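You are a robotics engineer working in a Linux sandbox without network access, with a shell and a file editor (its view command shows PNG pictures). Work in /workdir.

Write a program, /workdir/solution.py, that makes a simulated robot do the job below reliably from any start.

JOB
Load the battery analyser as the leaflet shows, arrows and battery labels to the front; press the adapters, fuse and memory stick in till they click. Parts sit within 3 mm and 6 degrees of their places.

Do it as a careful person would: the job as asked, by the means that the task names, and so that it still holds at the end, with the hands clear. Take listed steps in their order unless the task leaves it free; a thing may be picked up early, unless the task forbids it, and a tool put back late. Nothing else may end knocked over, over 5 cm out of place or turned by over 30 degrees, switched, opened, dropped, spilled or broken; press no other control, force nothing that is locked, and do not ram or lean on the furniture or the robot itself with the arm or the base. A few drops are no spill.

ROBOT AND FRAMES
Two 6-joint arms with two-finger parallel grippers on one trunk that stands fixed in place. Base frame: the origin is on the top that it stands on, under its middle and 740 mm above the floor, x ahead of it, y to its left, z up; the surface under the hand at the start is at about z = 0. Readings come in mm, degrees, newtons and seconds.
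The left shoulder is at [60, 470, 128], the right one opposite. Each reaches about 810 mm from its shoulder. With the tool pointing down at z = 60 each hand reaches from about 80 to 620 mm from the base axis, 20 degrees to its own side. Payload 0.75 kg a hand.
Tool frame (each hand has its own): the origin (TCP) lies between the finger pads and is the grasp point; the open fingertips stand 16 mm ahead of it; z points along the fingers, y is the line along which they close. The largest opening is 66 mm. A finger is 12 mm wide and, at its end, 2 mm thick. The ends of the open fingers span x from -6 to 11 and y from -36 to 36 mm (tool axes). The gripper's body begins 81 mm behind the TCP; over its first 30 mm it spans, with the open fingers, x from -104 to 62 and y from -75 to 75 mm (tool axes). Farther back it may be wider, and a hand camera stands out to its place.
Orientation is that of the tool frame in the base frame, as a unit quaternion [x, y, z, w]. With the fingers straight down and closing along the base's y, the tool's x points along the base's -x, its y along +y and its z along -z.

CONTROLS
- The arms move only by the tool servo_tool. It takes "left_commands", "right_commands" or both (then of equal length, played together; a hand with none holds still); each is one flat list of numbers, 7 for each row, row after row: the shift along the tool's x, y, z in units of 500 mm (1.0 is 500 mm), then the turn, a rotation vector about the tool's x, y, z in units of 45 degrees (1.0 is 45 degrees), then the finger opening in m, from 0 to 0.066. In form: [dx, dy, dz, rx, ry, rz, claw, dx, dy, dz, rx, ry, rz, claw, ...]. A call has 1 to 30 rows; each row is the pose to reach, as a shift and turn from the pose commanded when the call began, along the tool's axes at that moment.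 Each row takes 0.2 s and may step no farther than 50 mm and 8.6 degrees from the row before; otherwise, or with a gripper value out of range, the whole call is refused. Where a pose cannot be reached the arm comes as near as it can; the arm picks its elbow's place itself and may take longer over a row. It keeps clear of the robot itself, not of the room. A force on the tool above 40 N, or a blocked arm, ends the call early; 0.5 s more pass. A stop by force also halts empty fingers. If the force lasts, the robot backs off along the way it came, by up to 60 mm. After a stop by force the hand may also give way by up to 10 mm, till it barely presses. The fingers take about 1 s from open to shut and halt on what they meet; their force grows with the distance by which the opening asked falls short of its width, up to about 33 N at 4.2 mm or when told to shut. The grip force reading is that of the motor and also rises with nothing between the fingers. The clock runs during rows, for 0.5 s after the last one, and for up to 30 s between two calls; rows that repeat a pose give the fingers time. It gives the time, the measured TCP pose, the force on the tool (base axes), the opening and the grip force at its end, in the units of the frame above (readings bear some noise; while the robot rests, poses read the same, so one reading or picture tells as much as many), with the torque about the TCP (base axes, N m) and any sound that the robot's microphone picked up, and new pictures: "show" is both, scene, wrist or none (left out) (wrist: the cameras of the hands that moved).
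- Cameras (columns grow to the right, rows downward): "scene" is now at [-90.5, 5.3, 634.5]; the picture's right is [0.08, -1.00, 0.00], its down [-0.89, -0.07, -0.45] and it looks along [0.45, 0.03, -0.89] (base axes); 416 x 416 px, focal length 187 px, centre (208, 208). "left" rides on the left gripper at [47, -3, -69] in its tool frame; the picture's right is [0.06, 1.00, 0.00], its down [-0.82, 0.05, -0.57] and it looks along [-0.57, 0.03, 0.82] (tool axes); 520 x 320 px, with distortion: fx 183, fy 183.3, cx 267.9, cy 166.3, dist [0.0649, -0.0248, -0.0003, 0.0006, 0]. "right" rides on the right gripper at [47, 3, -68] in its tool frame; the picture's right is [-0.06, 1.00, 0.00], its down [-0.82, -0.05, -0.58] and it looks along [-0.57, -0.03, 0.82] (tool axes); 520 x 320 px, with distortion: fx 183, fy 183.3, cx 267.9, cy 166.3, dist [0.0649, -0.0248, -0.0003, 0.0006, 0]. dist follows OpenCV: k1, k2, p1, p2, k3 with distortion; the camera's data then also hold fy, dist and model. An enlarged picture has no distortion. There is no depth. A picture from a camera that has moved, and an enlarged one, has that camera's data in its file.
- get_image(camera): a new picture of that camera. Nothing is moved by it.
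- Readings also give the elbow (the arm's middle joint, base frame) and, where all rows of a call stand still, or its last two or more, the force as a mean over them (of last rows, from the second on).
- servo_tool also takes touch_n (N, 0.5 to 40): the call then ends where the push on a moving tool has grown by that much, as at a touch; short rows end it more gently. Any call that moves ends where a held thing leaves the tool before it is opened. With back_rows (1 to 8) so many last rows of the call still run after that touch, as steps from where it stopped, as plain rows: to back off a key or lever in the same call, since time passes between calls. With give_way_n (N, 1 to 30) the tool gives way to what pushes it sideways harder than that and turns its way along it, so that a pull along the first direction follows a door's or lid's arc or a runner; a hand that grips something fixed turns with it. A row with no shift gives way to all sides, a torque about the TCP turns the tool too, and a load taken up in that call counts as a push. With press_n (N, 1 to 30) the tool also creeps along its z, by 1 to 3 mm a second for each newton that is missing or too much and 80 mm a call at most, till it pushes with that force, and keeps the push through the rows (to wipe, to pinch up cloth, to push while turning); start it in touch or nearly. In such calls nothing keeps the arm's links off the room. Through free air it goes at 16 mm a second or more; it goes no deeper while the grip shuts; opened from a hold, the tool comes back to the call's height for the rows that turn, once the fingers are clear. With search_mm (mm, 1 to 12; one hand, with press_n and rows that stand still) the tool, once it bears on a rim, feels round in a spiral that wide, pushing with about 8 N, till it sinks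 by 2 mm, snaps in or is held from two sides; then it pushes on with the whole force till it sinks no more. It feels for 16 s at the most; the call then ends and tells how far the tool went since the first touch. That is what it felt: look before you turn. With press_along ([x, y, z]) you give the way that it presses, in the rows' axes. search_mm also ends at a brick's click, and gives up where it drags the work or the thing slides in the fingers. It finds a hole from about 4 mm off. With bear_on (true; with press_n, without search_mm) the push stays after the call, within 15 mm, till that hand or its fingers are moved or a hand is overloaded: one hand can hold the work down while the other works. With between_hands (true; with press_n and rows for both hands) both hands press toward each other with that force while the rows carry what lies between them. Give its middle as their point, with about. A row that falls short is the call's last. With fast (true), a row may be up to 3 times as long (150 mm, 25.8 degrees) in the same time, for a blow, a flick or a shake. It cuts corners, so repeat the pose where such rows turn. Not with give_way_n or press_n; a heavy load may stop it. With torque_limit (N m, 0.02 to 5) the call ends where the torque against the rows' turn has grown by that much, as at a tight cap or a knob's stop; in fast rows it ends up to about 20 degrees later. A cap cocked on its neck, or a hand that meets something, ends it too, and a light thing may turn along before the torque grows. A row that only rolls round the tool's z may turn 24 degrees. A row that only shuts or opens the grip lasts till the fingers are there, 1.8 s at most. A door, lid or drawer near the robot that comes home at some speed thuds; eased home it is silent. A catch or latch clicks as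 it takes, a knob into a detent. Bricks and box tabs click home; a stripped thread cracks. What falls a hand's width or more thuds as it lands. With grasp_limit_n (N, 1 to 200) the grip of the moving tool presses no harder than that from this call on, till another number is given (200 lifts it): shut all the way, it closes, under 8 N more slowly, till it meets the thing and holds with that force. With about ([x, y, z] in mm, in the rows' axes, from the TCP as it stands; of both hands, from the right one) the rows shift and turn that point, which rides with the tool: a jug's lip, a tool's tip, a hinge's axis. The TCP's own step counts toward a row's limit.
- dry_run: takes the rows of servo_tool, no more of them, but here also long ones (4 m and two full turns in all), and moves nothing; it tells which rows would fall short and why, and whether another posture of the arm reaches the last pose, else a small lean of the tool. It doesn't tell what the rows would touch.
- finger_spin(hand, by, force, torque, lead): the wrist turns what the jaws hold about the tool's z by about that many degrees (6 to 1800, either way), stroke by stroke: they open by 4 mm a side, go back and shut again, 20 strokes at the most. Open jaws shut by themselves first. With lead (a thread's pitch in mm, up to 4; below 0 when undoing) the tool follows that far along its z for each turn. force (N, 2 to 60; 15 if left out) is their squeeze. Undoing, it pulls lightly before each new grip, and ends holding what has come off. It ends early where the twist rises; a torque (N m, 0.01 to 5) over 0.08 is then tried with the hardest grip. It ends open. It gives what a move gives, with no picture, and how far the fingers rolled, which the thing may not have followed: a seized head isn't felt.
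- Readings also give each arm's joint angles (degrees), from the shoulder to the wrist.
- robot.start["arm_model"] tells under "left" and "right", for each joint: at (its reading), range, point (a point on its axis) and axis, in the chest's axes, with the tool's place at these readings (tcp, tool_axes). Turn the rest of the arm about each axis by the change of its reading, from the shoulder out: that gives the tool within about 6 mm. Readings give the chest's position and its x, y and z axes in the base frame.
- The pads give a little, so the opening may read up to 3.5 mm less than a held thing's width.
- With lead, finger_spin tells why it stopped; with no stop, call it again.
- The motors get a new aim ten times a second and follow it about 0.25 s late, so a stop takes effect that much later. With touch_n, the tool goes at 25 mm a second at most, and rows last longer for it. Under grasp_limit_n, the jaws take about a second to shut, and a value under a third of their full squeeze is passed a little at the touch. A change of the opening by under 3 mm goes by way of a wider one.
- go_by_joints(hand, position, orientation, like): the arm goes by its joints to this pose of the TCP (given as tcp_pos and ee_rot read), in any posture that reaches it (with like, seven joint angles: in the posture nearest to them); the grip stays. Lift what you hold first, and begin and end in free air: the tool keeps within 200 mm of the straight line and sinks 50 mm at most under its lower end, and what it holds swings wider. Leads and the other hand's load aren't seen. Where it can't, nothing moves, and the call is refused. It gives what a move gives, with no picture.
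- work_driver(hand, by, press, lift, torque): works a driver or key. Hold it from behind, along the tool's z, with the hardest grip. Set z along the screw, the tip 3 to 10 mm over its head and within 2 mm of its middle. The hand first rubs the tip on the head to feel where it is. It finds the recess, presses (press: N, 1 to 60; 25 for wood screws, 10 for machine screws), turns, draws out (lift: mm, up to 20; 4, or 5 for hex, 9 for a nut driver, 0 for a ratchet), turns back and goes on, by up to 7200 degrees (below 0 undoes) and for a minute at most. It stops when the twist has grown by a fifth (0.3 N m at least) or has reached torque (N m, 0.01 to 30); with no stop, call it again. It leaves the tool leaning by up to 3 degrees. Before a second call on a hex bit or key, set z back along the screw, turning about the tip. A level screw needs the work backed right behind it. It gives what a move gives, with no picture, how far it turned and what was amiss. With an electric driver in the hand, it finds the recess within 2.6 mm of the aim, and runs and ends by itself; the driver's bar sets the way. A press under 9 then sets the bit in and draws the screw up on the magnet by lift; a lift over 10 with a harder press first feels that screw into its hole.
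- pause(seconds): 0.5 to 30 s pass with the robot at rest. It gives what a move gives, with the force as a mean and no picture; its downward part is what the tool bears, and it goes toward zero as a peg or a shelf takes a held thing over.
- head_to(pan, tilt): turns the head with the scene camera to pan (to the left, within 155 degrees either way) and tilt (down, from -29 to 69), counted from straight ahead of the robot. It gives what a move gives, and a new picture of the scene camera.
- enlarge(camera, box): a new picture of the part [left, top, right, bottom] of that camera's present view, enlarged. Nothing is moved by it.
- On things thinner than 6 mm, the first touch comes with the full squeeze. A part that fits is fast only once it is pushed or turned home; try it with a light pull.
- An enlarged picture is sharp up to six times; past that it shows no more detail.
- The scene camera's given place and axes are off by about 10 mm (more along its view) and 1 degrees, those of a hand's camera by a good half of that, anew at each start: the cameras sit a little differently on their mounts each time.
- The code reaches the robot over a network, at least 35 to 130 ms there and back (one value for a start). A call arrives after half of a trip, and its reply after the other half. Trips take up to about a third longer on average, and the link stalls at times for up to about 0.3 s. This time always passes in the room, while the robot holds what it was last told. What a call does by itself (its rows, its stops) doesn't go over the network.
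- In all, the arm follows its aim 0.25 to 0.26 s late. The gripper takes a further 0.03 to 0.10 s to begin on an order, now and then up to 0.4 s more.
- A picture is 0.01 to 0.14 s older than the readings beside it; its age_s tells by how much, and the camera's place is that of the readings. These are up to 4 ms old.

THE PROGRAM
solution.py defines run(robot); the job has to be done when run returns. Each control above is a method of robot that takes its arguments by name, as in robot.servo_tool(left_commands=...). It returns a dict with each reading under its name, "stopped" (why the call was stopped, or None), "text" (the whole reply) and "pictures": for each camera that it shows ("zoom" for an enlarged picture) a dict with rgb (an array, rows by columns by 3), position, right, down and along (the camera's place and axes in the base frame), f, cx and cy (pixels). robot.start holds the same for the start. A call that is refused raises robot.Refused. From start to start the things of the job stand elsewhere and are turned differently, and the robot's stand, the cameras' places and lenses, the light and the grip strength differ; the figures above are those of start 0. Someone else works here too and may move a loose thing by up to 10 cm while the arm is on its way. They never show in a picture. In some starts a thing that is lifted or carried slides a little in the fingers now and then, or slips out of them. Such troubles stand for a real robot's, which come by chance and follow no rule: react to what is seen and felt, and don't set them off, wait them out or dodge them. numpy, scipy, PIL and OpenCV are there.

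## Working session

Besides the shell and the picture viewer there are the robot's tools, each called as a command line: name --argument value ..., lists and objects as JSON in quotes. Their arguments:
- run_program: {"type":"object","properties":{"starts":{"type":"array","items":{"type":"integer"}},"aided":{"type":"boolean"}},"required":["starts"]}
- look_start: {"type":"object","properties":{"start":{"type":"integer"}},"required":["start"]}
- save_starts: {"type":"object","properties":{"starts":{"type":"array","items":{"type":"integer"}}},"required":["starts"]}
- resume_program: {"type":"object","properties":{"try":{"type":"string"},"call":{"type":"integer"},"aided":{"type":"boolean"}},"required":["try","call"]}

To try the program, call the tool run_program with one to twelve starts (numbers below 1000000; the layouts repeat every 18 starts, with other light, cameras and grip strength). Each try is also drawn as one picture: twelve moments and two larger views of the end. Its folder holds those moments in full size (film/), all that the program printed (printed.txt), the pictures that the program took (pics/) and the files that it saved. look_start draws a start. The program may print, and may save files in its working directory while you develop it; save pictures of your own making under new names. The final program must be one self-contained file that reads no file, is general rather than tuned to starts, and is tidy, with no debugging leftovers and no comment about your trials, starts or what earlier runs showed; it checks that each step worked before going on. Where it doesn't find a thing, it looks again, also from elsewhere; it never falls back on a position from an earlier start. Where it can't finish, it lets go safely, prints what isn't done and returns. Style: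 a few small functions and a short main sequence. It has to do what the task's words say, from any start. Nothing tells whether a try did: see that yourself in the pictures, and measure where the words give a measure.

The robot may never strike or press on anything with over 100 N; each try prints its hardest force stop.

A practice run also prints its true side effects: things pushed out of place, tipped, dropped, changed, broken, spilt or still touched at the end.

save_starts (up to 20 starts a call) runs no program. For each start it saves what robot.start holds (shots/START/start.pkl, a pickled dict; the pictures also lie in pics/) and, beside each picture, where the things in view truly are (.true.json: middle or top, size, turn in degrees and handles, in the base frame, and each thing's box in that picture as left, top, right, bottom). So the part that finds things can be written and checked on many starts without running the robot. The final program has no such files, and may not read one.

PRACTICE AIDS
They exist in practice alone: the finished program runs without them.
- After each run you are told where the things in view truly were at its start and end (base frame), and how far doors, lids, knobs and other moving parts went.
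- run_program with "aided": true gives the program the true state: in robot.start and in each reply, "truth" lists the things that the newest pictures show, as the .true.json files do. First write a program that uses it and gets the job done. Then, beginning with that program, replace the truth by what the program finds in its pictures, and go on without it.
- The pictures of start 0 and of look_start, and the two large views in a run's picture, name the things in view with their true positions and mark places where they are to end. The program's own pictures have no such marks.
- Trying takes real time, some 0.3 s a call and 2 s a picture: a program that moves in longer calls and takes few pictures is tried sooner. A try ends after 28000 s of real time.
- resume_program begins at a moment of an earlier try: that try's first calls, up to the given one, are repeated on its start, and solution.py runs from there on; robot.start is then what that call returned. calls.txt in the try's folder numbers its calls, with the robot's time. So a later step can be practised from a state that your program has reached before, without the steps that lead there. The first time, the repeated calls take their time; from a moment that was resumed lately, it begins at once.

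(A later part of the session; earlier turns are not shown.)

```bash
cd /workdir; cat src/a_* src/b_* src/c_*
```

```text
"""Loads the battery analyser: adapters, batteries, fuse and memory stick, in the leaflet's order.

Lengths are in mm, angles in degrees, poses are 4x4 matrices (often stacked). The world frame lies on
the table under the middle of the analyser, x toward its back, y toward bay 1. Every camera is placed
in it by fitting the analyser's outline to its picture, so the job does not rest on the arms' readings.
"""
import itertools
from collections import Counter, namedtuple
from contextlib import suppress

import cv2
import numpy as np
from numpy.linalg import inv, norm
from scipy.optimize import least_squares
from scipy.spatial.transform import Rotation


class Setback(Exception):
    """A step did not work; the part is looked for again and tried anew."""


# ---------------------------------------------------------------- poses

X, Y, Z = np.eye(3)


def pose(shift=(0, 0, 0), spin=(0, 0, 0)):
    """The pose with this shift and rotation vector."""
    shift, spin = np.broadcast_arrays(np.asarray(shift, float), np.asarray(spin, float))
    T = np.zeros(shift.shape[:-1] + (4, 4))
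    turns = Rotation.from_rotvec(np.radians(spin.reshape(-1, 3))).as_matrix()
    T[..., :3, :3], T[..., :3, 3], T[..., 3, 3] = turns.reshape(shift.shape + (3,)), shift, 1
    return T


def turn(axis, degrees):
    return pose(spin=np.multiply.outer(degrees, axis))


def twist(T):
    """A pose as six numbers: shift and rotation vector."""
    spin = Rotation.from_matrix(T[..., :3, :3].reshape(-1, 3, 3)).as_rotvec(degrees=True)
    return np.concatenate([T[..., :3, 3], spin.reshape(T.shape[:-2] + (3,))], -1)


def about(pivot, twists):
    """The motions that these twists are in the pivot's frame."""
    return pivot @ pose(twists[..., :3], twists[..., 3:]) @ inv(pivot)


def apply(T, points):
    moved = np.asarray(points, float) @ np.swapaxes(T[..., :3, :3], -1, -2)
    return moved + (T[..., None, :3, 3] if np.ndim(points) > 1 else T[..., :3, 3])


def distance(a, b, lever=30.0):
    """How far two poses are apart, with their angle counted at a lever."""
    return norm((a - b) * np.r_[np.full(3, lever / 2 ** 0.5), 1], axis=(-2, -1))


def unit(v):
    return v / np.maximum(norm(v, axis=-1, keepdims=True), 1e-9)


def grid(*axes):
    """All combinations of the given values, one to a row."""
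    return np.stack(np.meshgrid(*axes, indexing="ij"), -1).reshape(-1, len(axes)).astype(float)


def span(reach, step):
    return np.arange(-reach, reach + step / 2, step)


# ---------------------------------------------------------------- shapes

DARK, LIGHT, ANY = 1, -1, 0      # how a thing shows against what lies round it
EDGE = np.dtype([("point", float, 3), ("along", float, 3), ("face", float, 3), ("other", float, 3),
                 ("radius", float), ("shade", float), ("length", float), ("printed", bool), ("crease", bool),
                 ("colour", float, 3)])
# solids: six planes each; skin: points and normals on the faces; edges: samples of what a camera sees
Shape = namedtuple("Shape", "solids skin edges")


def join(*shapes):
    return Shape(*(np.concatenate(field) for field in zip(*shapes)))


def moved(T, shape):
    edges = shape.edges.copy()
    edges["point"] = apply(T, edges["point"])
    for name in ("along", "face", "other"):
        edges[name] = edges[name] @ T[:3, :3].T
    skin = np.c_[apply(T, shape.skin[:, :3]), shape.skin[:, 3:] @ T[:3, :3].T]
    return Shape(shape.solids @ inv(T), skin, edges)


def edge(a, b, face, other, shade, radius=0.0, printed=False, crease=False):
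    length = norm(b - a) - 2 * radius - 1.0
    count = int(np.clip(length / 3.0, 3, 24)) if length > 0.5 else 0
    along = unit(b - a)
    return np.array([((a + b) / 2 + along * length * ((i + 0.5) / count - 0.5), along, face, other, radius, shade,
                      length / count, printed, crease, 0) for i in range(count)], EDGE)


def wedge(z0, foot, z1, top, shade=None, radius=0.0, corner=None, standing=False, crease=False, gap=8.0):
    """A solid between two level rectangles (x0, x1, y0, y1); with a shade its edges are looked for."""
    corners = np.array([[[(r[i], r[2 + j], z) for r, z in ((foot, z0), (top, z1))] for j in (0, 1)]
                        for i in (0, 1)], float)
    planes, skin, edges = {}, [], [np.zeros(0, EDGE)]
    for axis, side in itertools.product(range(3), (0, 1)):
        (a, b), (c, d) = corners.take(side, axis)
        normal = unit(np.cross(d - a, c - b))
        normal *= np.sign(normal[axis]) * (2 * side - 1)
        planes[axis, side] = np.r_[normal, -normal @ a]
        counts = [int(max(norm(e), norm(f)) / gap) + 2 for e, f in ((b - a, d - c), (c - a, d - b))]
        s, t = grid(*(np.linspace(0, 1, min(n, 24)) for n in counts)).T[:, :, None]
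        points = (a + (b - a) * s) * (1 - t) + (c + (d - c) * s) * t
        skin.append(np.c_[points, np.tile(normal, (len(points), 1))])
    for one, two in itertools.combinations(planes, 2):
        if shade is not None and one[0] != two[0]:
            a, b = corners.take(two[1], two[0]).take(one[1], one[0])
            rounding = 0.0 if standing and two == (2, 0) else corner if corner and two[0] < 2 else radius
            edges.append(edge(a, b, planes[one][:3], planes[two][:3], shade, rounding, crease=crease))
    return Shape(np.array([list(planes.values())]), np.vstack(skin), np.concatenate(edges))


def rectangle(x, y, depth, width):
    return x - depth / 2, x + depth / 2, y - width / 2, y + width / 2


def box(x, y, depth, width, z0, z1, *looks, **options):
    outline = rectangle(x, y, depth, width)
    return wedge(z0, outline, z1, outline, *looks, **options)


def print_on_top(corners, z, shade):
    """A flat figure that faces up; its corners run anticlockwise."""
    points = np.c_[corners, np.full(len(corners), z)]
    edges = [edge(a, b, Z, unit(np.cross(b - a, Z)), shade, printed=True)
             for a, b in zip(points, np.roll(points, -1, 0))]
    return Shape(np.zeros((0, 6, 4)), np.zeros((0, 6)), np.concatenate(edges))


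def patch(x, y, depth, width, z, shade):
    x0, x1, y0, y1 = rectangle(x, y, depth, width)
    return print_on_top([(x0, y0), (x1, y0), (x1, y1), (x0, y1)], z, shade)


def clearance(points, solids):
    """The least distance of the points from the solids, below zero inside one."""
    heights = points @ solids[:, :, :3].reshape(-1, 3).T + solids[:, :, 3].ravel()
    return heights.reshape(points.shape[:-1] + (-1, 6)).max(-1).min((-1, -2))


def hidden(points, eye, solids):
    """Which of the points a solid hides from the eye."""
    here = np.einsum("pk,snk->psn", points, solids[:, :, :3]) + solids[:, :, 3] + 0.5
    drop = here - (solids[:, :, :3] @ eye + solids[:, :, 3] + 0.5)
    crossing = here / np.where(np.abs(drop) < 1e-9, 1e-9, drop)
    enter = np.where(drop > -1e-9, crossing, 0).max(-1)
    leave = np.where(drop > -1e-9, 1, crossing).min(-1)
    return (np.maximum(enter, 0) < np.minimum(leave, 1)).any(-1)


# ---------------------------------------------------------------- the things of the job

BOARD_TOP, BODY_TOP = 8.0, 60.0
BAYS = [(-22.0, y) for y in (112.5, 37.5, -37.5, -112.5)]
FUSE_SOCKET, LOG_SOCKET = (48.0, -85.0), (48.0, -135.0)
FUSE_HOLDER, STICK_HOLDER = (75.0, -320.0), (75.0, -235.0)
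# colour: width, height, holder
BATTERIES = {"white": (39, 56, (0, -235)), "black": (50, 66, (-75, -320)),
             "green": (34, 53, (0, -320)), "orange": (44, 61, (-75, -235))}


def socket(place, depth, width, z0, z1):
    return box(*place, depth, width, z0, z1, DARK, 2.6, standing=True)


ANALYSER = join(
    box(0, 0, 150, 330, BOARD_TOP, BODY_TOP),
    patch(46, 0, 39, 105.7, BODY_TOP, DARK), patch(46, 0, 31.7, 98, BODY_TOP, LIGHT),
    *(socket(bay, 48.1, 66.1, BODY_TOP, 69.8) for bay in BAYS),
    socket(FUSE_SOCKET, 14, 30, BODY_TOP, 70), socket(LOG_SOCKET, 14, 22, BODY_TOP, 72),
    socket(FUSE_HOLDER, 16.3, 32.2, BOARD_TOP, 18), socket(STICK_HOLDER, 16.3, 24.1, BOARD_TOP, 20),
    *(socket(holder, 18.2, width + 10.2, BOARD_TOP, 25) for width, _, holder in BATTERIES.values()))
GROUND = join(box(0, 0, 240, 740, -50, BOARD_TOP), box(0, 0, 3000, 3000, -50, 0)).solids
WALLS = join(box(490, 0, 200, 2000, 0, 900), box(0, 830, 1000, 400, 0, 260), box(0, -830, 1000, 400, 0, 260))
TABLE = np.stack(np.meshgrid(np.arange(-405, 378, 3.0), span(588, 3), BOARD_TOP), -1)[:, :, 0]
NOTHING = np.zeros((0, 6, 4))
LEAFLET = wedge(0, (0, 193, -210, 210), 265, (94, 99, -210, 210), ANY)
BAY_FLOOR, SLOT_FLOOR, ADAPTER_TOP = 60.0, 72.0, 88.0
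GREY, WHITE = 135.0, (205, 205, 205)      # colours are given in a light where the board shows this grey
STEEL = np.array([0.95, 1.0, 1.05])
BOARD_SPOTS = grid(span(105, 15), span(350, 20), [BOARD_TOP])

# pose: where the part is to stand; depth: how far its foot goes in there; clicks: whether it latches
Seat = namedtuple("Seat", "pose depth clicks", defaults=(0, False))


class Part:
    """A loose thing. Its frame lies in the middle of its foot and is the world's when the part is in place."""

    def __init__(self, name, colour, size, radii, goal, holder=None, plug=None, marks=(), reversible=False):
        self.name, self.colour, self.size = name, np.array(colour) / GREY, np.array(size, float)
        self.goals = [goal._replace(pose=goal.pose @ turn(Z, yaw)) for yaw in (0, 180)[:1 + reversible]]
        self.holder = holder
        self.middle = pose(Z * size[2] / 2)
        self.body = box(0, 0, *size[:2], plug[2] if plug else 0, size[2], ANY, *radii, crease=radii[0] < 2, gap=3.5)
        self.body.edges["colour"] = self.colour
        metal = [box(0, 0, *plug[:2], 0, plug[2], ANY, 0.7, gap=3.5)] if plug else []
        self.shape = join(self.body, *metal, *(mark for mark, _ in marks))
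        self.paint = np.vstack([paint(self.body.skin, self.colour, marks), *(paint(m.skin, STEEL, ()) for m in metal)])
        self.pose = None      # where it stands; None while it is carried or lost
        self.loose = False    # whether it last lay about, in no socket
        self.home = False     # whether it was felt to go all the way into its seat

    @property
    def done(self):
        return self.home and self.pose is not None and any(distance(self.pose, g.pose, 20) < 3.5 for g in self.goals)


def paint(skin, colour, marks):
    """Rows of point, normal and colour on a body's faces, clear of their borders."""
    inward = np.clip(skin[:, :3].mean(0) - skin[:, :3], -1.5, 1.5) * (np.abs(skin[:, 3:]) < 0.5)
    rows = np.c_[skin[:, :3] + inward, skin[:, 3:], np.tile(colour, (len(skin), 1))]
    for mark, ink in marks:
        e = mark.edges
        inside = (((rows[:, None, :3] - e["point"]) * e["other"]).sum(-1) < 0).all(1)
        rows[inside & (skin[:, 3:] @ e["face"][0] > 0.5), 6:] = np.array(ink) / GREY
    return rows


def seat(place, floor, mouth, clicks=False):
    return Seat(pose((*place, floor)), mouth - floor, clicks)


def adapter(name, colour, bay, kind):
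    arrow = print_on_top([(-6.9, -7.0), (-6.9, 7.0), (-18.3, 0)], 28, LIGHT)
    slot = patch(0, 0, 6.2, BATTERIES[kind][0] + 0.5, 26.4, DARK)
    return Part(name + " adapter", colour, (40, 58, 28), (1.1, 2.3), seat(BAYS[bay - 1], BAY_FLOOR, 70, True),
                marks=[(slot, np.multiply(colour, 0.35)), (arrow, WHITE), (arrow, WHITE)])


def battery(kind, colour, bay, ink):
    width, height, holder = BATTERIES[kind]
    band = patch(0.88 * height, 0, 0.195 * height, width - 2, 3, LIGHT if ink is WHITE else DARK)
    margin, shade = (1.2, DARK) if colour is WHITE else (0, LIGHT)
    barcode = patch(0.187 * height, 0, 0.14 * height - 2 * margin, 0.56 * width - 2 * margin, 3, shade)
    return Part(kind + " battery", colour, (6, width, height), (0.7, 0.7), seat(BAYS[bay - 1], SLOT_FLOOR, ADAPTER_TOP),
                seat(holder, BOARD_TOP, 25),
                marks=[(moved(turn(Y, -90), band), ink), (moved(turn(Y, -90), barcode), (150, 150, 150))])


def leaflet_steps():
    """The parts, in the order in which the leaflet puts them in."""
    return [adapter("blue", (48, 85, 162), 1, "white"), adapter("red", (170, 52, 48), 2, "black"),
            adapter("yellow", (200, 165, 42), 3, "green"), adapter("grey", (120, 125, 131), 4, "orange"),
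            battery("white", WHITE, 1, (70, 85, 130)), battery("black", (52, 53, 56), 2, WHITE),
            battery("green", (72, 145, 92), 3, WHITE), battery("orange", (190, 102, 48), 4, (75, 55, 45)),
            Part("blade fuse", (195, 95, 150), (9, 28.6, 28), (1.0, 1.0), seat(FUSE_SOCKET, BODY_TOP, 70, True),
                 seat(FUSE_HOLDER, BOARD_TOP, 18), plug=(6, 22, 10), reversible=True),
            Part("memory stick", (108, 70, 160), (9, 18, 52), (2.3, 2.3), seat(LOG_SOCKET, BODY_TOP, 72, True),
                 seat(STICK_HOLDER, BOARD_TOP, 20), plug=(4.5, 12, 12))]


# ---------------------------------------------------------------- fitting shapes to pictures

Outline = namedtuple("Outline", "points along out shade weight colour")
# quality: the share of the outline that lies on edges; extent: how much outline shows
Fit = namedtuple("Fit", "pose quality extent info")


class View:
    """A picture and the pose of its camera."""

    def __init__(self, picture, camera, grey=GREY):
        self.camera = camera
        self.grey = grey      # how the board shows in this picture's light
        self.image = cv2.GaussianBlur(picture["rgb"].astype(np.float32), (0, 0), 0.8)
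        self.size = np.array(self.image.shape[1::-1])
        self.focal = np.array([picture["f"], picture.get("fy", picture["f"])])
        self.centre = np.array([picture["cx"], picture["cy"]]) - 0.5
        self.lens = picture.get("dist", (0, 0, 0, 0, 0))

    @property
    def eye(self):
        return self.camera[:3, 3]

    def project(self, points):
        local = apply(inv(self.camera), points)
        xy = np.clip(local[..., :2] / np.maximum(local[..., 2:], 1e-3), -1.8, 1.8)
        r2 = np.minimum((xy ** 2).sum(-1, keepdims=True), 3.0)
        k1, k2, p1, p2, _ = self.lens
        skew = 2 * xy * (xy @ [p2, p1])[..., None] + r2 * [p2, p1]
        return (xy * (1 + k1 * r2 + k2 * r2 * r2) + skew) * self.focal + self.centre

    def pixels_per_mm(self, point):
        return self.focal[0] / norm(point - self.eye, axis=-1)

    def shows(self, points, solids):
        pixels = self.project(points)
        shown = ((pixels > 3) & (pixels < self.size - 4)).all(-1) & ((points - self.eye) @ self.camera[:3, 2] > 10)
        shown[shown] = ~hidden(points[shown], self.eye, solids)
        return shown

    def slopes(self, blur):
        """The slopes of the log brightness per channel, across and down, in units of the blur."""
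        smooth = cv2.GaussianBlur(np.log(self.image + 15), (0, 0), blur)
        return [slope * blur for slope in np.gradient(smooth, axis=(1, 0))]

    def balance(self, solids):
        """Takes the light from the board, if enough of it shows."""
        spots = BOARD_SPOTS[self.shows(BOARD_SPOTS, solids)]
        if len(spots) > 12:
            self.grey = np.median(sample(self.image, self.project(spots)[None])[0], axis=0)

    def colours(self, points):
        """The colours at rows of points, as multiples of the board's."""
        return sample(self.image, self.project(points)) / self.grey


def sample(image, pixels):
    pixels = pixels.astype(np.float32)
    return cv2.remap(image, pixels[..., 0], pixels[..., 1], cv2.INTER_LINEAR, borderMode=cv2.BORDER_REPLICATE)


def read_camera(picture):
    camera = pose(picture["position"])
    camera[:3, :3] = Rotation.from_matrix(np.c_[picture["right"], picture["down"], picture["along"]]).as_matrix()
    return camera


def outline(view, shape, others):
    """The edge samples of a shape, given in the world frame, that the view should show."""
    e = shape.edges
    sight = unit(view.eye - e["point"])
    first, second = (sight * e["face"]).sum(1), (sight * e["other"]).sum(1)
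    crease = e["crease"] & (first > 0.1) & (second > 0.1)
    keep = np.where(e["printed"], first > 0.2, crease | (first * second < 0))
    probes = e["point"] + 1.5 * e["face"] * e["printed"][:, None]
    keep[keep] = view.shows(probes[keep], np.concatenate([shape.solids, others]))
    e, sight, crease = e[keep], sight[keep], crease[keep]
    corner = np.where(e["printed"][:, None], e["other"], e["face"] + e["other"])
    across = np.cross(e["along"], sight)
    out = unit(across) * np.sign((across * corner).sum(1))[:, None]
    points = e["point"] + e["radius"][:, None] * (np.where(crease[:, None], unit(corner), out) - corner)
    weight = np.minimum(e["length"] * norm(across, axis=1) * view.pixels_per_mm(points) / 4, 1.5)
    shade, weight = np.where(crease, ANY, e["shade"]), weight * np.where(crease, 0.4, 1)
    return Outline(points, e["along"], out, shade, weight, e["colour"])


def image_lines(view, line, motion):
    """Pixels, tangents and outward normals of an outline after a motion."""
    pixels, ahead, outside = (view.project(apply(motion, line.points + 0.1 * d)) for d in (0, line.along, line.out))
    tangent = unit(ahead - pixels)
    normal = tangent[:, ::-1] * [1, -1]
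    return pixels, tangent, normal * np.sign(((outside - pixels) * normal).sum(1))[:, None]


def contrast(steps, shade):
    """How strong colour steps are in the sense that the shade asks for."""
    return np.where(shade == ANY, np.sqrt((steps ** 2).mean(-1)), steps.mean(-1) * shade)


def match(view, line, motion, reach):
    """For each sample: pixels to the likeliest edge within reach, trust in it, and pixels per mm of motion."""
    pixels, tangent, normal = image_lines(view, line, motion)
    offsets = np.arange(-reach - 3, reach + 3.0)
    across = pixels[:, None] + offsets[:, None] * normal[:, None]
    profile = np.mean([sample(view.image, across + d * tangent[:, None]) for d in (-1.5, 0, 1.5)], 0)
    step = np.maximum(contrast(profile[:, 3:] - profile[:, 1:-2], line.shade[:, None]), 0)
    before, here, after, offsets = step[:, :-2], step[:, 1:-1], step[:, 2:], offsets[3:-2]
    strength = here / (profile[:, 3:-2].mean(-1) + 15) * ((here >= before) & (here > after) & (here > 2))
    fitting, painted = np.ones_like(strength), line.colour.any(1)
    inside = likeness(profile[painted, :-5] / view.grey, line.colour[painted, None], 1.0, 2.2, glossy=True)
    fitting[painted] = np.clip(1.5 * inside, 0.1, 1)
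    best = np.arange(len(pixels)), (np.sqrt(strength) * fitting * np.exp(-0.5 * (offsets / reach) ** 2)).argmax(1)
    bend = np.minimum(before[best] - 2 * here[best] + after[best], -1e-6)
    offset = offsets[best[1]] + np.clip(0.5 * (before[best] - after[best]) / bend, -0.5, 0.5)
    points = apply(motion, line.points)
    rates = np.stack([((view.project(points + 0.1 * axis) - pixels) * normal).sum(1) / 0.1 for axis in (X, Y, Z)], 1)
    return offset, np.minimum(strength[best] / 0.15, 1) * fitting[best] * line.weight, rates, points


def fit(views, shape, T, pivot, sigma, others, start=np.zeros(6), reaches=(8, 5, 3, 2, 2)):
    """Refines the pose T of a shape on the views' edges. Sigma is its doubt, in the pivot's frame."""
    prior, total = np.diag(1 / np.asarray(sigma, float) ** 2), np.array(start, float)
    for n, reach in enumerate(reaches):
        if n % 2 == 0:
            drawn = about(pivot, total)
            lines = [(view, outline(view, moved(drawn @ T, shape), others)) for view in views]
            lines = [(view, line) for view, line in lines if len(line.points) > 3]
            if not lines:
                return Fit(T, 0.0, 0.0, prior)
        motion = about(pivot, total) @ inv(drawn)
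        offset, trust, rates, points = map(np.concatenate, zip(*(match(*each, motion, reach) for each in lines)))
        rates = rates @ pivot[:3, :3]
        J = np.c_[rates, np.radians(np.cross(apply(inv(pivot), points) - total[:3], rates))]
        change = np.zeros(6)
        for scale in reach / np.array([1, 2, 3, 4, 4]):
            weights = trust / (1 + ((offset - J @ change) / scale) ** 2) ** 2 / (2 * scale) ** 2
            info = J.T @ (J * weights[:, None]) + prior
            change = np.linalg.solve(info, J.T @ (weights * offset) - prior @ total)
        spin = twist(pose(spin=change[3:]) @ pose(spin=total[3:]))[3:]
        total = np.r_[total[:3] + change[:3], spin]
    slack = np.maximum(0.45 * norm(rates, axis=1), 1)
    agreed = (trust * np.exp(-0.5 * ((offset - J @ change) / slack) ** 2)).sum()
    extent = sum(line.weight.sum() for _, line in lines)
    return Fit(about(pivot, total) @ T, agreed / (extent + 2), extent, info)


def edge_scores(view, slopes, line, motions, most=150):
    """How well an outline lies on the picture's edges after each of the motions."""
    if len(line.points) < 4:
        return np.zeros(len(motions))
    line = Outline(*(field[::len(line.points) // most + 1] for field in line))
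    normal = image_lines(view, line, pose())[2].astype(np.float32)
    pixels = view.project(apply(motions, line.points))
    steps = sample(slopes[0], pixels) * normal[:, :1] + sample(slopes[1], pixels) * normal[:, 1:]
    return np.clip(contrast(steps, line.shade) / 0.12, -0.3, 1) @ line.weight / line.weight.sum()


def best_apart(scores, places, gap, count):
    """The indices of the highest scores whose places lie at least a gap apart."""
    scores, chosen = scores.copy(), []
    while len(chosen) < count and np.isfinite(scores.max()):
        chosen.append(scores.argmax())
        scores[norm(places - places[chosen[-1]], axis=1) < gap] = -np.inf
    return chosen


def search(views, shape, T, pivot, sigma, others, twists, blur):
    """Tries all these twists of the pose T and refines the best few."""
    scores = sum(edge_scores(view, view.slopes(blur), outline(view, moved(T, shape), others), about(pivot, twists))
                 for view in views)
    starts = [np.zeros(6)] + [twists[i] for i in best_apart(scores, twists / sigma, 0.8, 3)]
    return max((fit(views, shape, T, pivot, sigma, others, start) for start in starts), key=lambda f: f.quality)


def likeness(colours, colour, upward, shadow=0.33, glossy=False):
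    """How well colours could be this one, on faces that are turned up by so much, in some shadow or sheen."""
    hue, usual = colour - colour.mean(-1, keepdims=True), 0.64 + 0.3 * upward
    strength = ((colours * hue).sum(-1) + 0.02 * usual) / ((hue * hue).sum(-1) + 0.02)
    sheen = np.clip(1.5 * norm(hue, axis=-1), 0.3, 0.8) if glossy else np.clip(norm(hue, axis=-1) - 0.1, 0, 0.15)
    colours = colours - np.clip(colours.mean(-1) - strength * colour.mean(-1), 0, sheen)[..., None]
    light = np.maximum((colours * colour).sum(-1) / (colour * colour).sum(-1), 0.01)
    tint = norm(colours - light[..., None] * colour, axis=-1) / (norm(colours, axis=-1) + 0.15)
    gain = np.log(light / usual)
    return np.exp(-0.5 * ((tint / 0.1) ** 2 + (gain / np.where(gain < 0, shadow, 0.33)) ** 2))


def colour_scores(view, part, T, others, motions, close):
    """How much a part's colour shows on its faces, and how much just outside it, after each of the motions."""
    points, normals, colours = np.hsplit(part.paint, 3)
    points, normals = apply(T, points), normals @ T[:3, :3].T
    facing = (unit(view.eye - points) * normals).sum(1)
    shown = np.flatnonzero(facing > 0.1)
    shown = shown[::len(shown) // (400 if len(motions) == 1 else 70) + 1]
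    shown = shown[view.shows(points[shown], np.concatenate([others, part.shape.solids @ inv(T)]))]
    body = moved(T, part.body)
    body.edges["crease"] = False
    rim = outline(view, body, np.concatenate([others, part.shape.solids[1:] @ inv(T)]))
    if len(shown) < 3 or len(rim.points) < 3:
        return np.zeros((2, len(motions)))
    outer = rim.points + rim.out * (0.5 + 2 / view.pixels_per_mm(rim.points))[:, None]
    shadow = 0.85 + 2 * np.exp(-np.abs(clearance(points[shown, None], others)) / 6) if close else 0.33
    seen = view.colours(apply(motions, points[shown]))
    inside = likeness(seen, colours[shown], normals[shown, 2], shadow, glossy=close)
    outside = likeness(view.colours(apply(motions, outer)), part.colour, 0.5)
    return inside @ facing[shown] / facing[shown].sum(), outside.mean(1)


class Sighting:
    """Fits one part, by outline and colour, to some views."""

    def __init__(self, part, views, others):
        self.part, self.views, self.others = part, views, others
        self.close = views[0].eye[2] < 400      # a hand is near: its shadow and the part's sheen count
        self.slopes = [view.slopes(2.5 if self.close else 1.5) for view in views]

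    def colours(self, T, motions):
        return np.mean([colour_scores(view, self.part, T, self.others, motions, self.close) for view in self.views], 0)

    def rough(self, T, motions):
        shape, (inner, outer) = moved(T, self.part.shape), self.colours(T, motions)
        edges = [edge_scores(view, slopes, outline(view, shape, self.others), motions)
                 for view, slopes in zip(self.views, self.slopes)]
        return np.mean(edges, 0) + 0.5 * (inner - outer)

    def refine(self, T, sigma, pivot=None, start=np.zeros(6)):
        """The fit from one rough pose; its quality counts colour too."""
        pivot = pose((T @ self.part.middle)[:3, 3]) if pivot is None else pivot
        found = fit(self.views, self.part.shape, T, pivot, sigma, self.others, start, (5 + 2 * self.close, 4, 3, 2, 2))
        inner, outer = self.colours(found.pose, pose()[None])[:, 0]
        return found._replace(quality=found.quality * (0.45 + 0.7 * inner) * (1 - 0.15 * outer))

    def best(self, guesses, sigma, twists, pivot=None):
        """The best fit from rough poses, twisted about the pivot or their middles."""
        starts = []
        for T in guesses:
            scores = self.rough(T, about(pose((T @ self.part.middle)[:3, 3]) if pivot is None else pivot, twists))
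            chosen = best_apart(scores, twists / np.abs(twists).max(0).clip(1), 0.3, 3 if len(guesses) < 5 else 1)
            starts += [(scores[i], T, twists[i]) for i in chosen]
        starts.sort(key=lambda start: -start[0])
        return max((self.refine(T, sigma, pivot, start) for _, T, start in starts[:12]), key=evidence)


def evidence(found):
    return (found.quality - 0.3) * found.extent


def unless(likely, other, factor):
    """The likely fit, unless the other one is clearly better, and by that factor."""
    return other if evidence(other) > factor * max(evidence(likely), 0) + 0.02 * likely.extent else likely
```

```bash
cd /workdir; cat src/d_* src/e_* src/f_*
```

```text
# ---------------------------------------------------------------- the arms' build

SHOULDERS = {"left": np.array([60.0, 470.0, 128.0]), "right": np.array([60.0, -470.0, 128.0])}
UPPER_ARM, FOREARM, HAND = np.array([59.6, 0.0, 300.0]), 300.0, 199.7
JOINT_RANGE = np.array([(-120, 120), (-100, 66), (26, 170), (-120, 120), (20, 122), (-170, 170)]).T
FRICTION = np.array([0.13, 0.17, 0.13, 0.16, 0.18, 0.2])      # by how much an unloaded joint stays behind its aim
FRICTION_GAIN = np.array([0, 0.10, 0.09, 0, 0.08, 0])         # how that grows with 100 mm of lever
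SAG = np.array([0, 0.24, 0.11, 0, 0.09, 0])                   # how a joint gives for 100 mm of lever
RUN_UP = np.array([0.5, 1.5, 1.0, 0.6, 0.8, 0.6])             # a move that surely takes up the friction
OPEN = 66.0
PINCH = pose((3.5, 0, 12))     # where the fingers press, in the tool frame
BACK_OFF = pose(-45 * Z)       # from a grasp to where the hand waits, in the tool frame
LIFT = pose(35 * Z)
DOWN = turn(Y, 180)


def forward(joints):
    """The tool's pose, seen from the shoulder."""
    q = np.moveaxis(joints, -1, 0)
    return (turn(Z, q[0]) @ turn(Y, q[1]) @ pose(UPPER_ARM) @ turn(Y, q[2] - 90) @ pose(FOREARM * X)
            @ turn(X, q[3]) @ turn(Y, q[4]) @ turn(X, q[5]) @ turn(Y, 90) @ pose(HAND * Z))


def backward(T):
    """The joint angles for a tool pose; beyond reach they fall outside JOINT_RANGE."""
    def angle(a, b, opposite):
        return np.degrees(np.arccos(np.clip((a * a + b * b - opposite ** 2) / (2 * a * b), -1, 1)))

    def bearing(y, x):
        return np.degrees(np.arctan2(y, x))

    x, y, z = np.moveaxis(apply(T, -HAND * Z), -1, 0)
    upper, reach, kink = norm(UPPER_ARM), np.sqrt(x * x + y * y + z * z), bearing(UPPER_ARM[0], UPPER_ARM[2])
    waist = bearing(y, x)
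    shoulder = bearing(np.hypot(x, y), z) - angle(upper, reach, FOREARM) - kink
    elbow = 180 - angle(upper, FOREARM, reach) + kink
    M = turn(Y, 90 - shoulder - elbow) @ turn(Z, -waist) @ T @ turn(Y, -90)
    return np.stack([waist, shoulder, elbow, bearing(M[..., 1, 0], -M[..., 2, 0]),
                     bearing(np.hypot(M[..., 1, 0], M[..., 2, 0]), M[..., 0, 0]),
                     bearing(M[..., 0, 1], M[..., 0, 2])], -1)


def aim_for(joints, sense):
    """The tool pose to command so that the soft joints, turning in this sense, come to rest at these angles."""
    upper, lower = np.radians(joints[..., 1]), np.radians(joints[..., 1] + joints[..., 2] - 90)
    elbow = UPPER_ARM[0] * np.cos(upper) + UPPER_ARM[2] * np.sin(upper)
    wrist = elbow + FOREARM * np.cos(lower)
    weight = norm(apply(forward(joints), -110 * Z)[..., :2], axis=-1)
    levers = np.stack([weight - joint for joint in (0, 0, elbow, 0, wrist, 0)], -1) / 100
    return forward(joints - SAG * levers + sense * (FRICTION + FRICTION_GAIN * np.abs(levers)))


def joint_room(joints):
    """How far the tightest joint is from the end of its range."""
    return np.minimum(joints - JOINT_RANGE[0], JOINT_RANGE[1] - joints).min(-1)


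FINGER = join(wedge(-19.5, (-13.8, 16, 3.5, 17.6), 16, (-1, 9, 0, 1.55), DARK, gap=5.0),
              wedge(-45, (-30, 26, 5, 27), -19.5, (-15, 17, 2.8, 18.4)),
              wedge(-73, (-24, 20, 4, 28), -45, (-30, 26, 4, 28)))
PALM = join(box(-2, 0, 44, 150, -97, -73), box(-13, 0, 50, 44, -200, -73, gap=12.0),
            box(-86, 0, 48, 48, -137, -96), box(41, 0, 42, 18, -86, -68))
# the head's pole and the arms' feet, in the base frame
STAND = join(wedge(0, rectangle(0, 0, 56, 50), 550, rectangle(-185, 0, 56, 50)), box(0, 0, 100, 100, 0, 14),
             *(box(x, y, depth, width, 0, height) for y in (470, -470) for x, depth, width, height in (
                 (60, 190, 190, 10), (60, 120, 120, 85), (60, 70, 70, 170), (-70, 135, 105, 65))))


def fingers(opening):
    finger = moved(pose(Y * opening / 2), FINGER)
    return join(finger, moved(np.diag([1.0, -1, 1, 1]), finger))


def gripper_points(opening):
    """Points round the gripper, the farther out the less exactly that piece's place is known."""
    skin = join(fingers(opening), PALM).skin
    return skin[:, :3] + skin[:, 3:] * np.minimum(0.5 + 0.06 * (16 - skin[:, 2:3]), 6)


# ---------------------------------------------------------------- moving an arm

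class Arm:
    """One arm, with a model of how its true pose differs from its readings."""

    def __init__(self, robot, side):
        self.robot, self.side = robot, side
        self.guess = np.r_[SHOULDERS[side], np.zeros(6)]
        self.model = self.guess       # the shoulder's place and the joints' offsets
        self.trim = np.zeros(6)       # what the last picture added to these offsets
        self.fixes = []
        self.sense = np.zeros(6)      # the way that each joint last turned
        self.opening = OPEN
        self.grey = GREY
        self.held, self.grip = None, None     # the part in the fingers and its pose in the tool frame
        self.tried = []                       # the tool poses at which it has set out to take or leave a part
        self.read(robot.start)
        self.mount = inv(pose(SHOULDERS[side]) @ forward(self.joints)) @ read_camera(robot.start["pictures"][side])

    def read(self, reply):
        spin = Rotation.from_quat(reply[self.side + "_ee_rot"]).as_rotvec(degrees=True)
        self.joints = backward(pose(reply[self.side + "_tcp_pos"] - SHOULDERS[self.side], spin))
        self.width = reply[self.side + "_grip_width"]

    def tool_at(self, joints):
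        return pose(self.model[:3]) @ forward(joints + self.model[3:] + self.trim)

    @property
    def tool(self):
        return self.tool_at(self.joints)

    def solve(self, tool):
        return backward(pose(-self.model[:3]) @ tool) - self.model[3:] - self.trim

    def learn(self, tool, info):
        """Takes in a measured pose of the tool."""
        doubt = inv(info + 1e-4 * np.eye(6)) + np.diag([1, 1, 1, 0.2, 0.2, 0.2])
        self.fixes.append((self.joints, tool, np.linalg.cholesky(inv(doubt)).T))
        joints, tools, weights = map(np.array, zip(*self.fixes))

        def misfit(model):
            errors = twist(inv(pose(model[:3]) @ forward(joints + model[3:])) @ tools)
            return np.r_[(weights @ errors[..., None]).ravel(), (model - self.guess) / [12, 12, 2, 1, 1, 1, 4, 4, 4]]

        self.model = least_squares(misfit, self.model, loss="soft_l1").x
        self.trim = self.trim + self.solve(tool) - self.joints

    def picture(self):
        return View(self.robot.get_image(camera=self.side)["pictures"][self.side], self.tool @ self.mount, self.grey)

    def send(self, control, path, senses, **options):
        """Calls a control with rows for these joint angles, each aimed ahead by what the joints will lag."""
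        rows = twist(inv(aim_for(self.joints, self.sense)) @ aim_for(np.array(path), np.array(senses)))
        rows = np.c_[rows / [500, 500, 500, 45, 45, 45], np.full(len(rows), self.opening / 1000)]
        try:
            return control(**{self.side + "_commands": rows.ravel().tolist()}, **options)
        except self.robot.Refused as refusal:
            raise Setback(f"a move was refused: {refusal}") from None

    def may_reach(self, tool):
        """Whether the robot, which keeps clear of itself, would let the hand come there with a little to spare."""
        nearer = pose(5 * unit((self.model[:3] - tool[:3, 3]) * [1, 1, 0]) - 3 * Z) @ tool
        path = [*np.linspace(self.joints, self.solve(tool @ BACK_OFF), 9)[1:], self.solve(nearer)]
        return "robot's body" not in self.send(self.robot.dry_run, path, self.sense)["text"]

    def play(self, path, **options):
        """Goes along joint angles in one call."""
        senses = [self.sense]
        for step in np.diff([self.joints, *path], axis=0):
            senses.append(np.where(np.abs(step) > 0.015, np.sign(step), senses[-1]))
        reply = self.send(self.robot.servo_tool, path, senses[1:], **options)
        self.sense = senses[-1]
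        self.read(reply)
        return reply

    def follow(self, path):
        """Goes along joint angles through free air."""
        for first in range(0, len(path), 24):
            piece = path[first:first + 24]
            lead_in = int(distance(forward(self.joints), forward(piece[0]), 300) / 30)
            reply = self.play([*np.linspace(self.joints, piece[0], lead_in + 2)[1:-1], *piece, piece[-1]])
            if reply["stopped"]:
                raise Setback(f"the {self.side} arm was stopped: {reply['stopped']}")
            if "out of reach" in reply["text"] and distance(self.tool, self.tool_at(piece[-1])) > 6:
                raise Setback(f"the {self.side} arm falls short")

    def line(self, target, step):
        """The joint angles along a straight way to a tool pose."""
        start = self.tool
        way = twist(inv(start) @ target)
        count = int(max(norm(way[:3]) / step, norm(way[3:]) / 5)) + 1
        shares = np.arange(1, count + 1)[:, None] / count
        path = self.solve(start @ pose(shares * way[:3], shares * way[3:]))
        if joint_room(path).min() < -8:
            raise Setback(f"the {self.side} arm cannot reach")
        return path

    def go(self, target, step=12.0):
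        """Goes straight to a tool pose, and once more if the arm stays far behind."""
        for _ in range(2):
            self.follow(self.line(target, step))
            if distance(self.tool, target) < 8:
                break

    def settle(self, target, onward, point=PINCH, within=0.6):
        """Lines up a point of the tool for a move onward: each joint comes from the side that this move needs."""
        if distance(self.tool, target) > 6:
            self.go(target, step=6.0)
        goal = self.solve(target)
        turning = self.solve(pose(10 * onward) @ target) - goal
        run_up = np.where(turning + 0.05 * self.sense < 0, RUN_UP, -RUN_UP)
        scatter = 0
        for _ in range(6):
            self.follow([goal + scatter + share * run_up for share in (1, 1, 0.5, 0)])
            error = ((self.tool - target) @ point)[:3, 3]
            if norm(np.cross(error, onward)) < within and abs(error @ onward) < 4 * within:
                break
            scatter = np.clip((self.joints - goal) / 2, -0.12, 0.12)

    def press(self, force, seconds, **options):
        """Pushes straight down with so many newtons; says whether something clicked."""
        rows = [self.joints] * int(5 * seconds)
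        reply = self.play(rows, press_n=force, press_along=(-self.tool[2, :3]).tolist(), **options)
        return any(sound in str(reply.get("heard")) for sound in ("snap", "click"))

    def set_fingers(self, opening):
        self.opening = opening
        self.play([self.joints] * 3)

    def grips(self):
        """Whether the fingers are still shut on the part."""
        width = np.abs(self.grip[1, :3]).round() @ self.held.size
        return self.opening == 0 and max(width - 5, 1.5) < self.width < width + 2.5


# ---------------------------------------------------------------- the bench and its cameras

class Bench:
    """The robot's arms and head, and where everything is believed to be."""

    def __init__(self, robot):
        self.robot = robot
        self.parts = leaflet_steps()
        self.arms = [Arm(robot, side) for side in SHOULDERS]
        self.furniture = box(300, 0, 600, 800, 0, 150).solids     # a bound on all, till the analyser is found
        self.stand = STAND.solids
        self.scene = None         # the pose of the scene camera
        self.first_view = None    # the table as it was before anything was moved

    def carrier(self):
        """The arm that holds a part, if one does."""
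        return next((arm for arm in self.arms if arm.held), None)

    def next_part(self):
        return self.carrier().held if self.carrier() else next((part for part in self.parts if not part.done), None)

    def things(self, but=None):
        """The solids of the parts that stand somewhere."""
        return np.concatenate([NOTHING] + [part.shape.solids @ inv(part.pose) for part in self.parts
                                           if part.pose is not None and part is not but])

    def obstacles(self, but=None):
        return np.concatenate([ANALYSER.solids, GROUND, self.furniture, self.things(but)])

    def screens(self, but=None):
        """All that may hide something from a camera, save the analyser; so does the shadow between shut fingers."""
        solids = [self.things(but)]
        for arm in self.arms:
            jaws = fingers(arm.width - 6 if arm.held else arm.width)
            solids.append(np.concatenate([jaws.solids, PALM.solids[:3]]) @ inv(arm.tool))
            if arm.held not in (None, but):
                solids.append(arm.held.shape.solids @ inv(arm.tool @ arm.grip))
        return np.concatenate(solids)

    def zoom(self, view, camera, points, tile):
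        """A view's part that shows the points, pieced together from enlarged tiles of that size."""
        pixels, tile = np.clip(view.project(np.reshape(points, (-1, 3))), 0, view.size - 1), np.array(tile)
        size = np.minimum(np.ptp(pixels, axis=0) // tile + 1, view.size // tile).astype(int) * tile
        corner = np.clip((pixels.min(0) + pixels.max(0) - size) / 2, 0, view.size - size).astype(int)
        lefts, tops = (range(corner[i], corner[i] + size[i], tile[i]) for i in (0, 1))
        rows = [[self.enlarged(view, camera, u, v, *tile.tolist()) for u in lefts] for v in tops]
        whole = np.vstack([np.hstack([picture["rgb"] for picture in row]) for row in rows])
        return View({**rows[0][0], "rgb": whole}, view.camera, view.grey)

    def enlarged(self, view, camera, u, v, width, height):
        """An enlarged picture, brought to the brightness of the view."""
        picture = self.robot.enlarge(camera=camera, box=[u, v, u + width, v + height])["pictures"]["zoom"]
        gain = view.image[v:v + height, u:u + width].mean() / max(picture["rgb"].mean(), 1)
        return {**picture, "rgb": picture["rgb"] * gain}

    def look_down(self, points, tile):
        """The scene camera's enlarged view of the points; it follows the analyser, should that have crept."""
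        view, screens = View(self.robot.get_image(camera="scene")["pictures"]["scene"], self.scene), self.screens()
        view.balance(np.concatenate([ANALYSER.solids, screens]))
        view = self.zoom(view, "scene", points, (tile, tile))
        found = fit([view], ANALYSER, pose(), pose(), [1.5, 1.5, 0.01, 0.01, 0.01, 0.3], screens, reaches=(3, 2, 2))
        if found.quality > 0.7:
            self.scene = view.camera = inv(found.pose) @ view.camera
        return view

    def look(self, arm):
        """A picture of a hand's camera; where it shows the analyser, the arm's model is set right by it."""
        view, tool, screens = arm.picture(), arm.tool, self.screens()
        landmarks = join(ANALYSER, *(moved(part.pose, part.shape) for part in self.parts[:len(BAYS)] if part.done))
        known = len(arm.fixes) >= 3
        sigma = np.array([4, 4, 4, 1.5, 1.5, 1.5] if known else [25, 25, 25, 6, 6, 6])
        swings = np.pad(grid(*[span(3 if known else 12, 0.75)] * 2), ((0, 0), (3, 1)))
        found = search([view], landmarks, pose(), view.camera, sigma, screens, swings, 2.0)
        if found.quality > 0.5:
            found = fit([view], landmarks, found.pose, tool, sigma, screens, reaches=(2,))
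            view.camera = inv(found.pose) @ view.camera
            arm.learn(inv(found.pose) @ tool, found.info - np.diag(1 / sigma ** 2))
        view.balance(np.concatenate([ANALYSER.solids, self.screens()]))
        arm.grey = view.grey
        return view


def find_analyser(bench, pan):
    """Places the scene camera, and roughly the arms, in the world frame; says whether that worked."""
    picture = bench.robot.head_to(pan=pan, tilt=55)["pictures"]["scene"]
    view, middle = View(picture, read_camera(picture)), pose((300, 0, 0))
    sigma = np.array([150, 150, 15, 1.5, 1.5, 4])
    shifts = np.pad(grid(span(170, 5), span(150, 5)), ((0, 0), (0, 4)))
    wide = bench.zoom(view, "scene", middle[:3, 3], (200, 200))
    found = search([wide], ANALYSER, middle, middle, sigma, NOTHING, shifts, 2.0)
    views = [bench.zoom(view, "scene", apply(found.pose, (0, y, 40)), (100, 100)) for y in (40, -220)]
    found = fit(views, ANALYSER, found.pose, found.pose, sigma, NOTHING)
    if found.quality < 0.5:
        return False
    base = -found.pose[:3, 3] * [1, 1, 0]
    bench.scene = view.camera = inv(found.pose) @ view.camera
    for arm in bench.arms:
        arm.model = arm.guess = arm.guess + np.r_[base, np.zeros(6)]
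    stand = pose((160, 0, 0))
    shifts = np.pad(grid(span(60, 4), span(80, 4)), ((0, 0), (0, 4)))
    leaflet = search([view], LEAFLET, stand, stand, [40, 50, 0.1, 0.1, 0.1, 5], ANALYSER.solids, shifts, 1.2)
    bench.stand = moved(pose(base), STAND).solids
    bench.furniture = np.concatenate([moved(leaflet.pose, LEAFLET).solids, bench.stand, WALLS.solids])
    return True


def find_camera_mount(bench, arm):
    """Measures where a hand's camera sits, from the fingers in its picture; says whether that worked."""
    view = arm.picture()
    view.camera = arm.mount
    views = [view, bench.zoom(view, arm.side, -12 * Z, (247, 152))]
    shape, sigma = fingers(arm.width), np.array([8, 8, 8, 0.6, 0.6, 0.6])
    shifts = np.pad(grid(span(15, 1.5), span(15, 1.5), span(12, 3)), ((0, 0), (0, 3)))
    found = search([view], shape, pose(), PINCH, sigma, NOTHING, shifts, 2.0)
    found = fit(views, shape, pose(), PINCH, sigma, NOTHING, twist(inv(PINCH) @ found.pose @ PINCH))
    if found.quality > 0.4:
        arm.mount = inv(found.pose) @ arm.mount
    return found.quality > 0.4


def calibrate(bench, arm):
    """Looks at the analyser from a few poses, to learn how the arm is off."""
    side = np.sign(SHOULDERS[arm.side][1])
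    for y, z, lean, roll in ((170, 210, 0, 0), (110, 180, 15, 70), (170, 180, 10, -70), (100, 200, 30, -90)):
        tool = pose((-40, side * y, z)) @ turn(X, -side * lean) @ turn(Z, side * roll) @ DOWN
        if joint_room(arm.solve(tool)) > 0:
            travel(bench, arm, tool)
            bench.look(arm)
    if len(arm.fixes) < 2:
        raise Setback(f"the {arm.side} camera does not make out the analyser")
    park(bench, arm)


def get_ready(bench):
    """Clears the view, finds the analyser and measures the arms against it."""
    for arm in bench.arms:
        park(bench, arm)
        if not any(find_camera_mount(bench, arm) for _ in range(3)):
            raise Setback(f"the {arm.side} fingers are not made out")
    if not any(find_analyser(bench, pan) for pan in (0, 10, -10)):
        raise Setback("the analyser is not found")
    for arm in bench.arms:
        calibrate(bench, arm)
```

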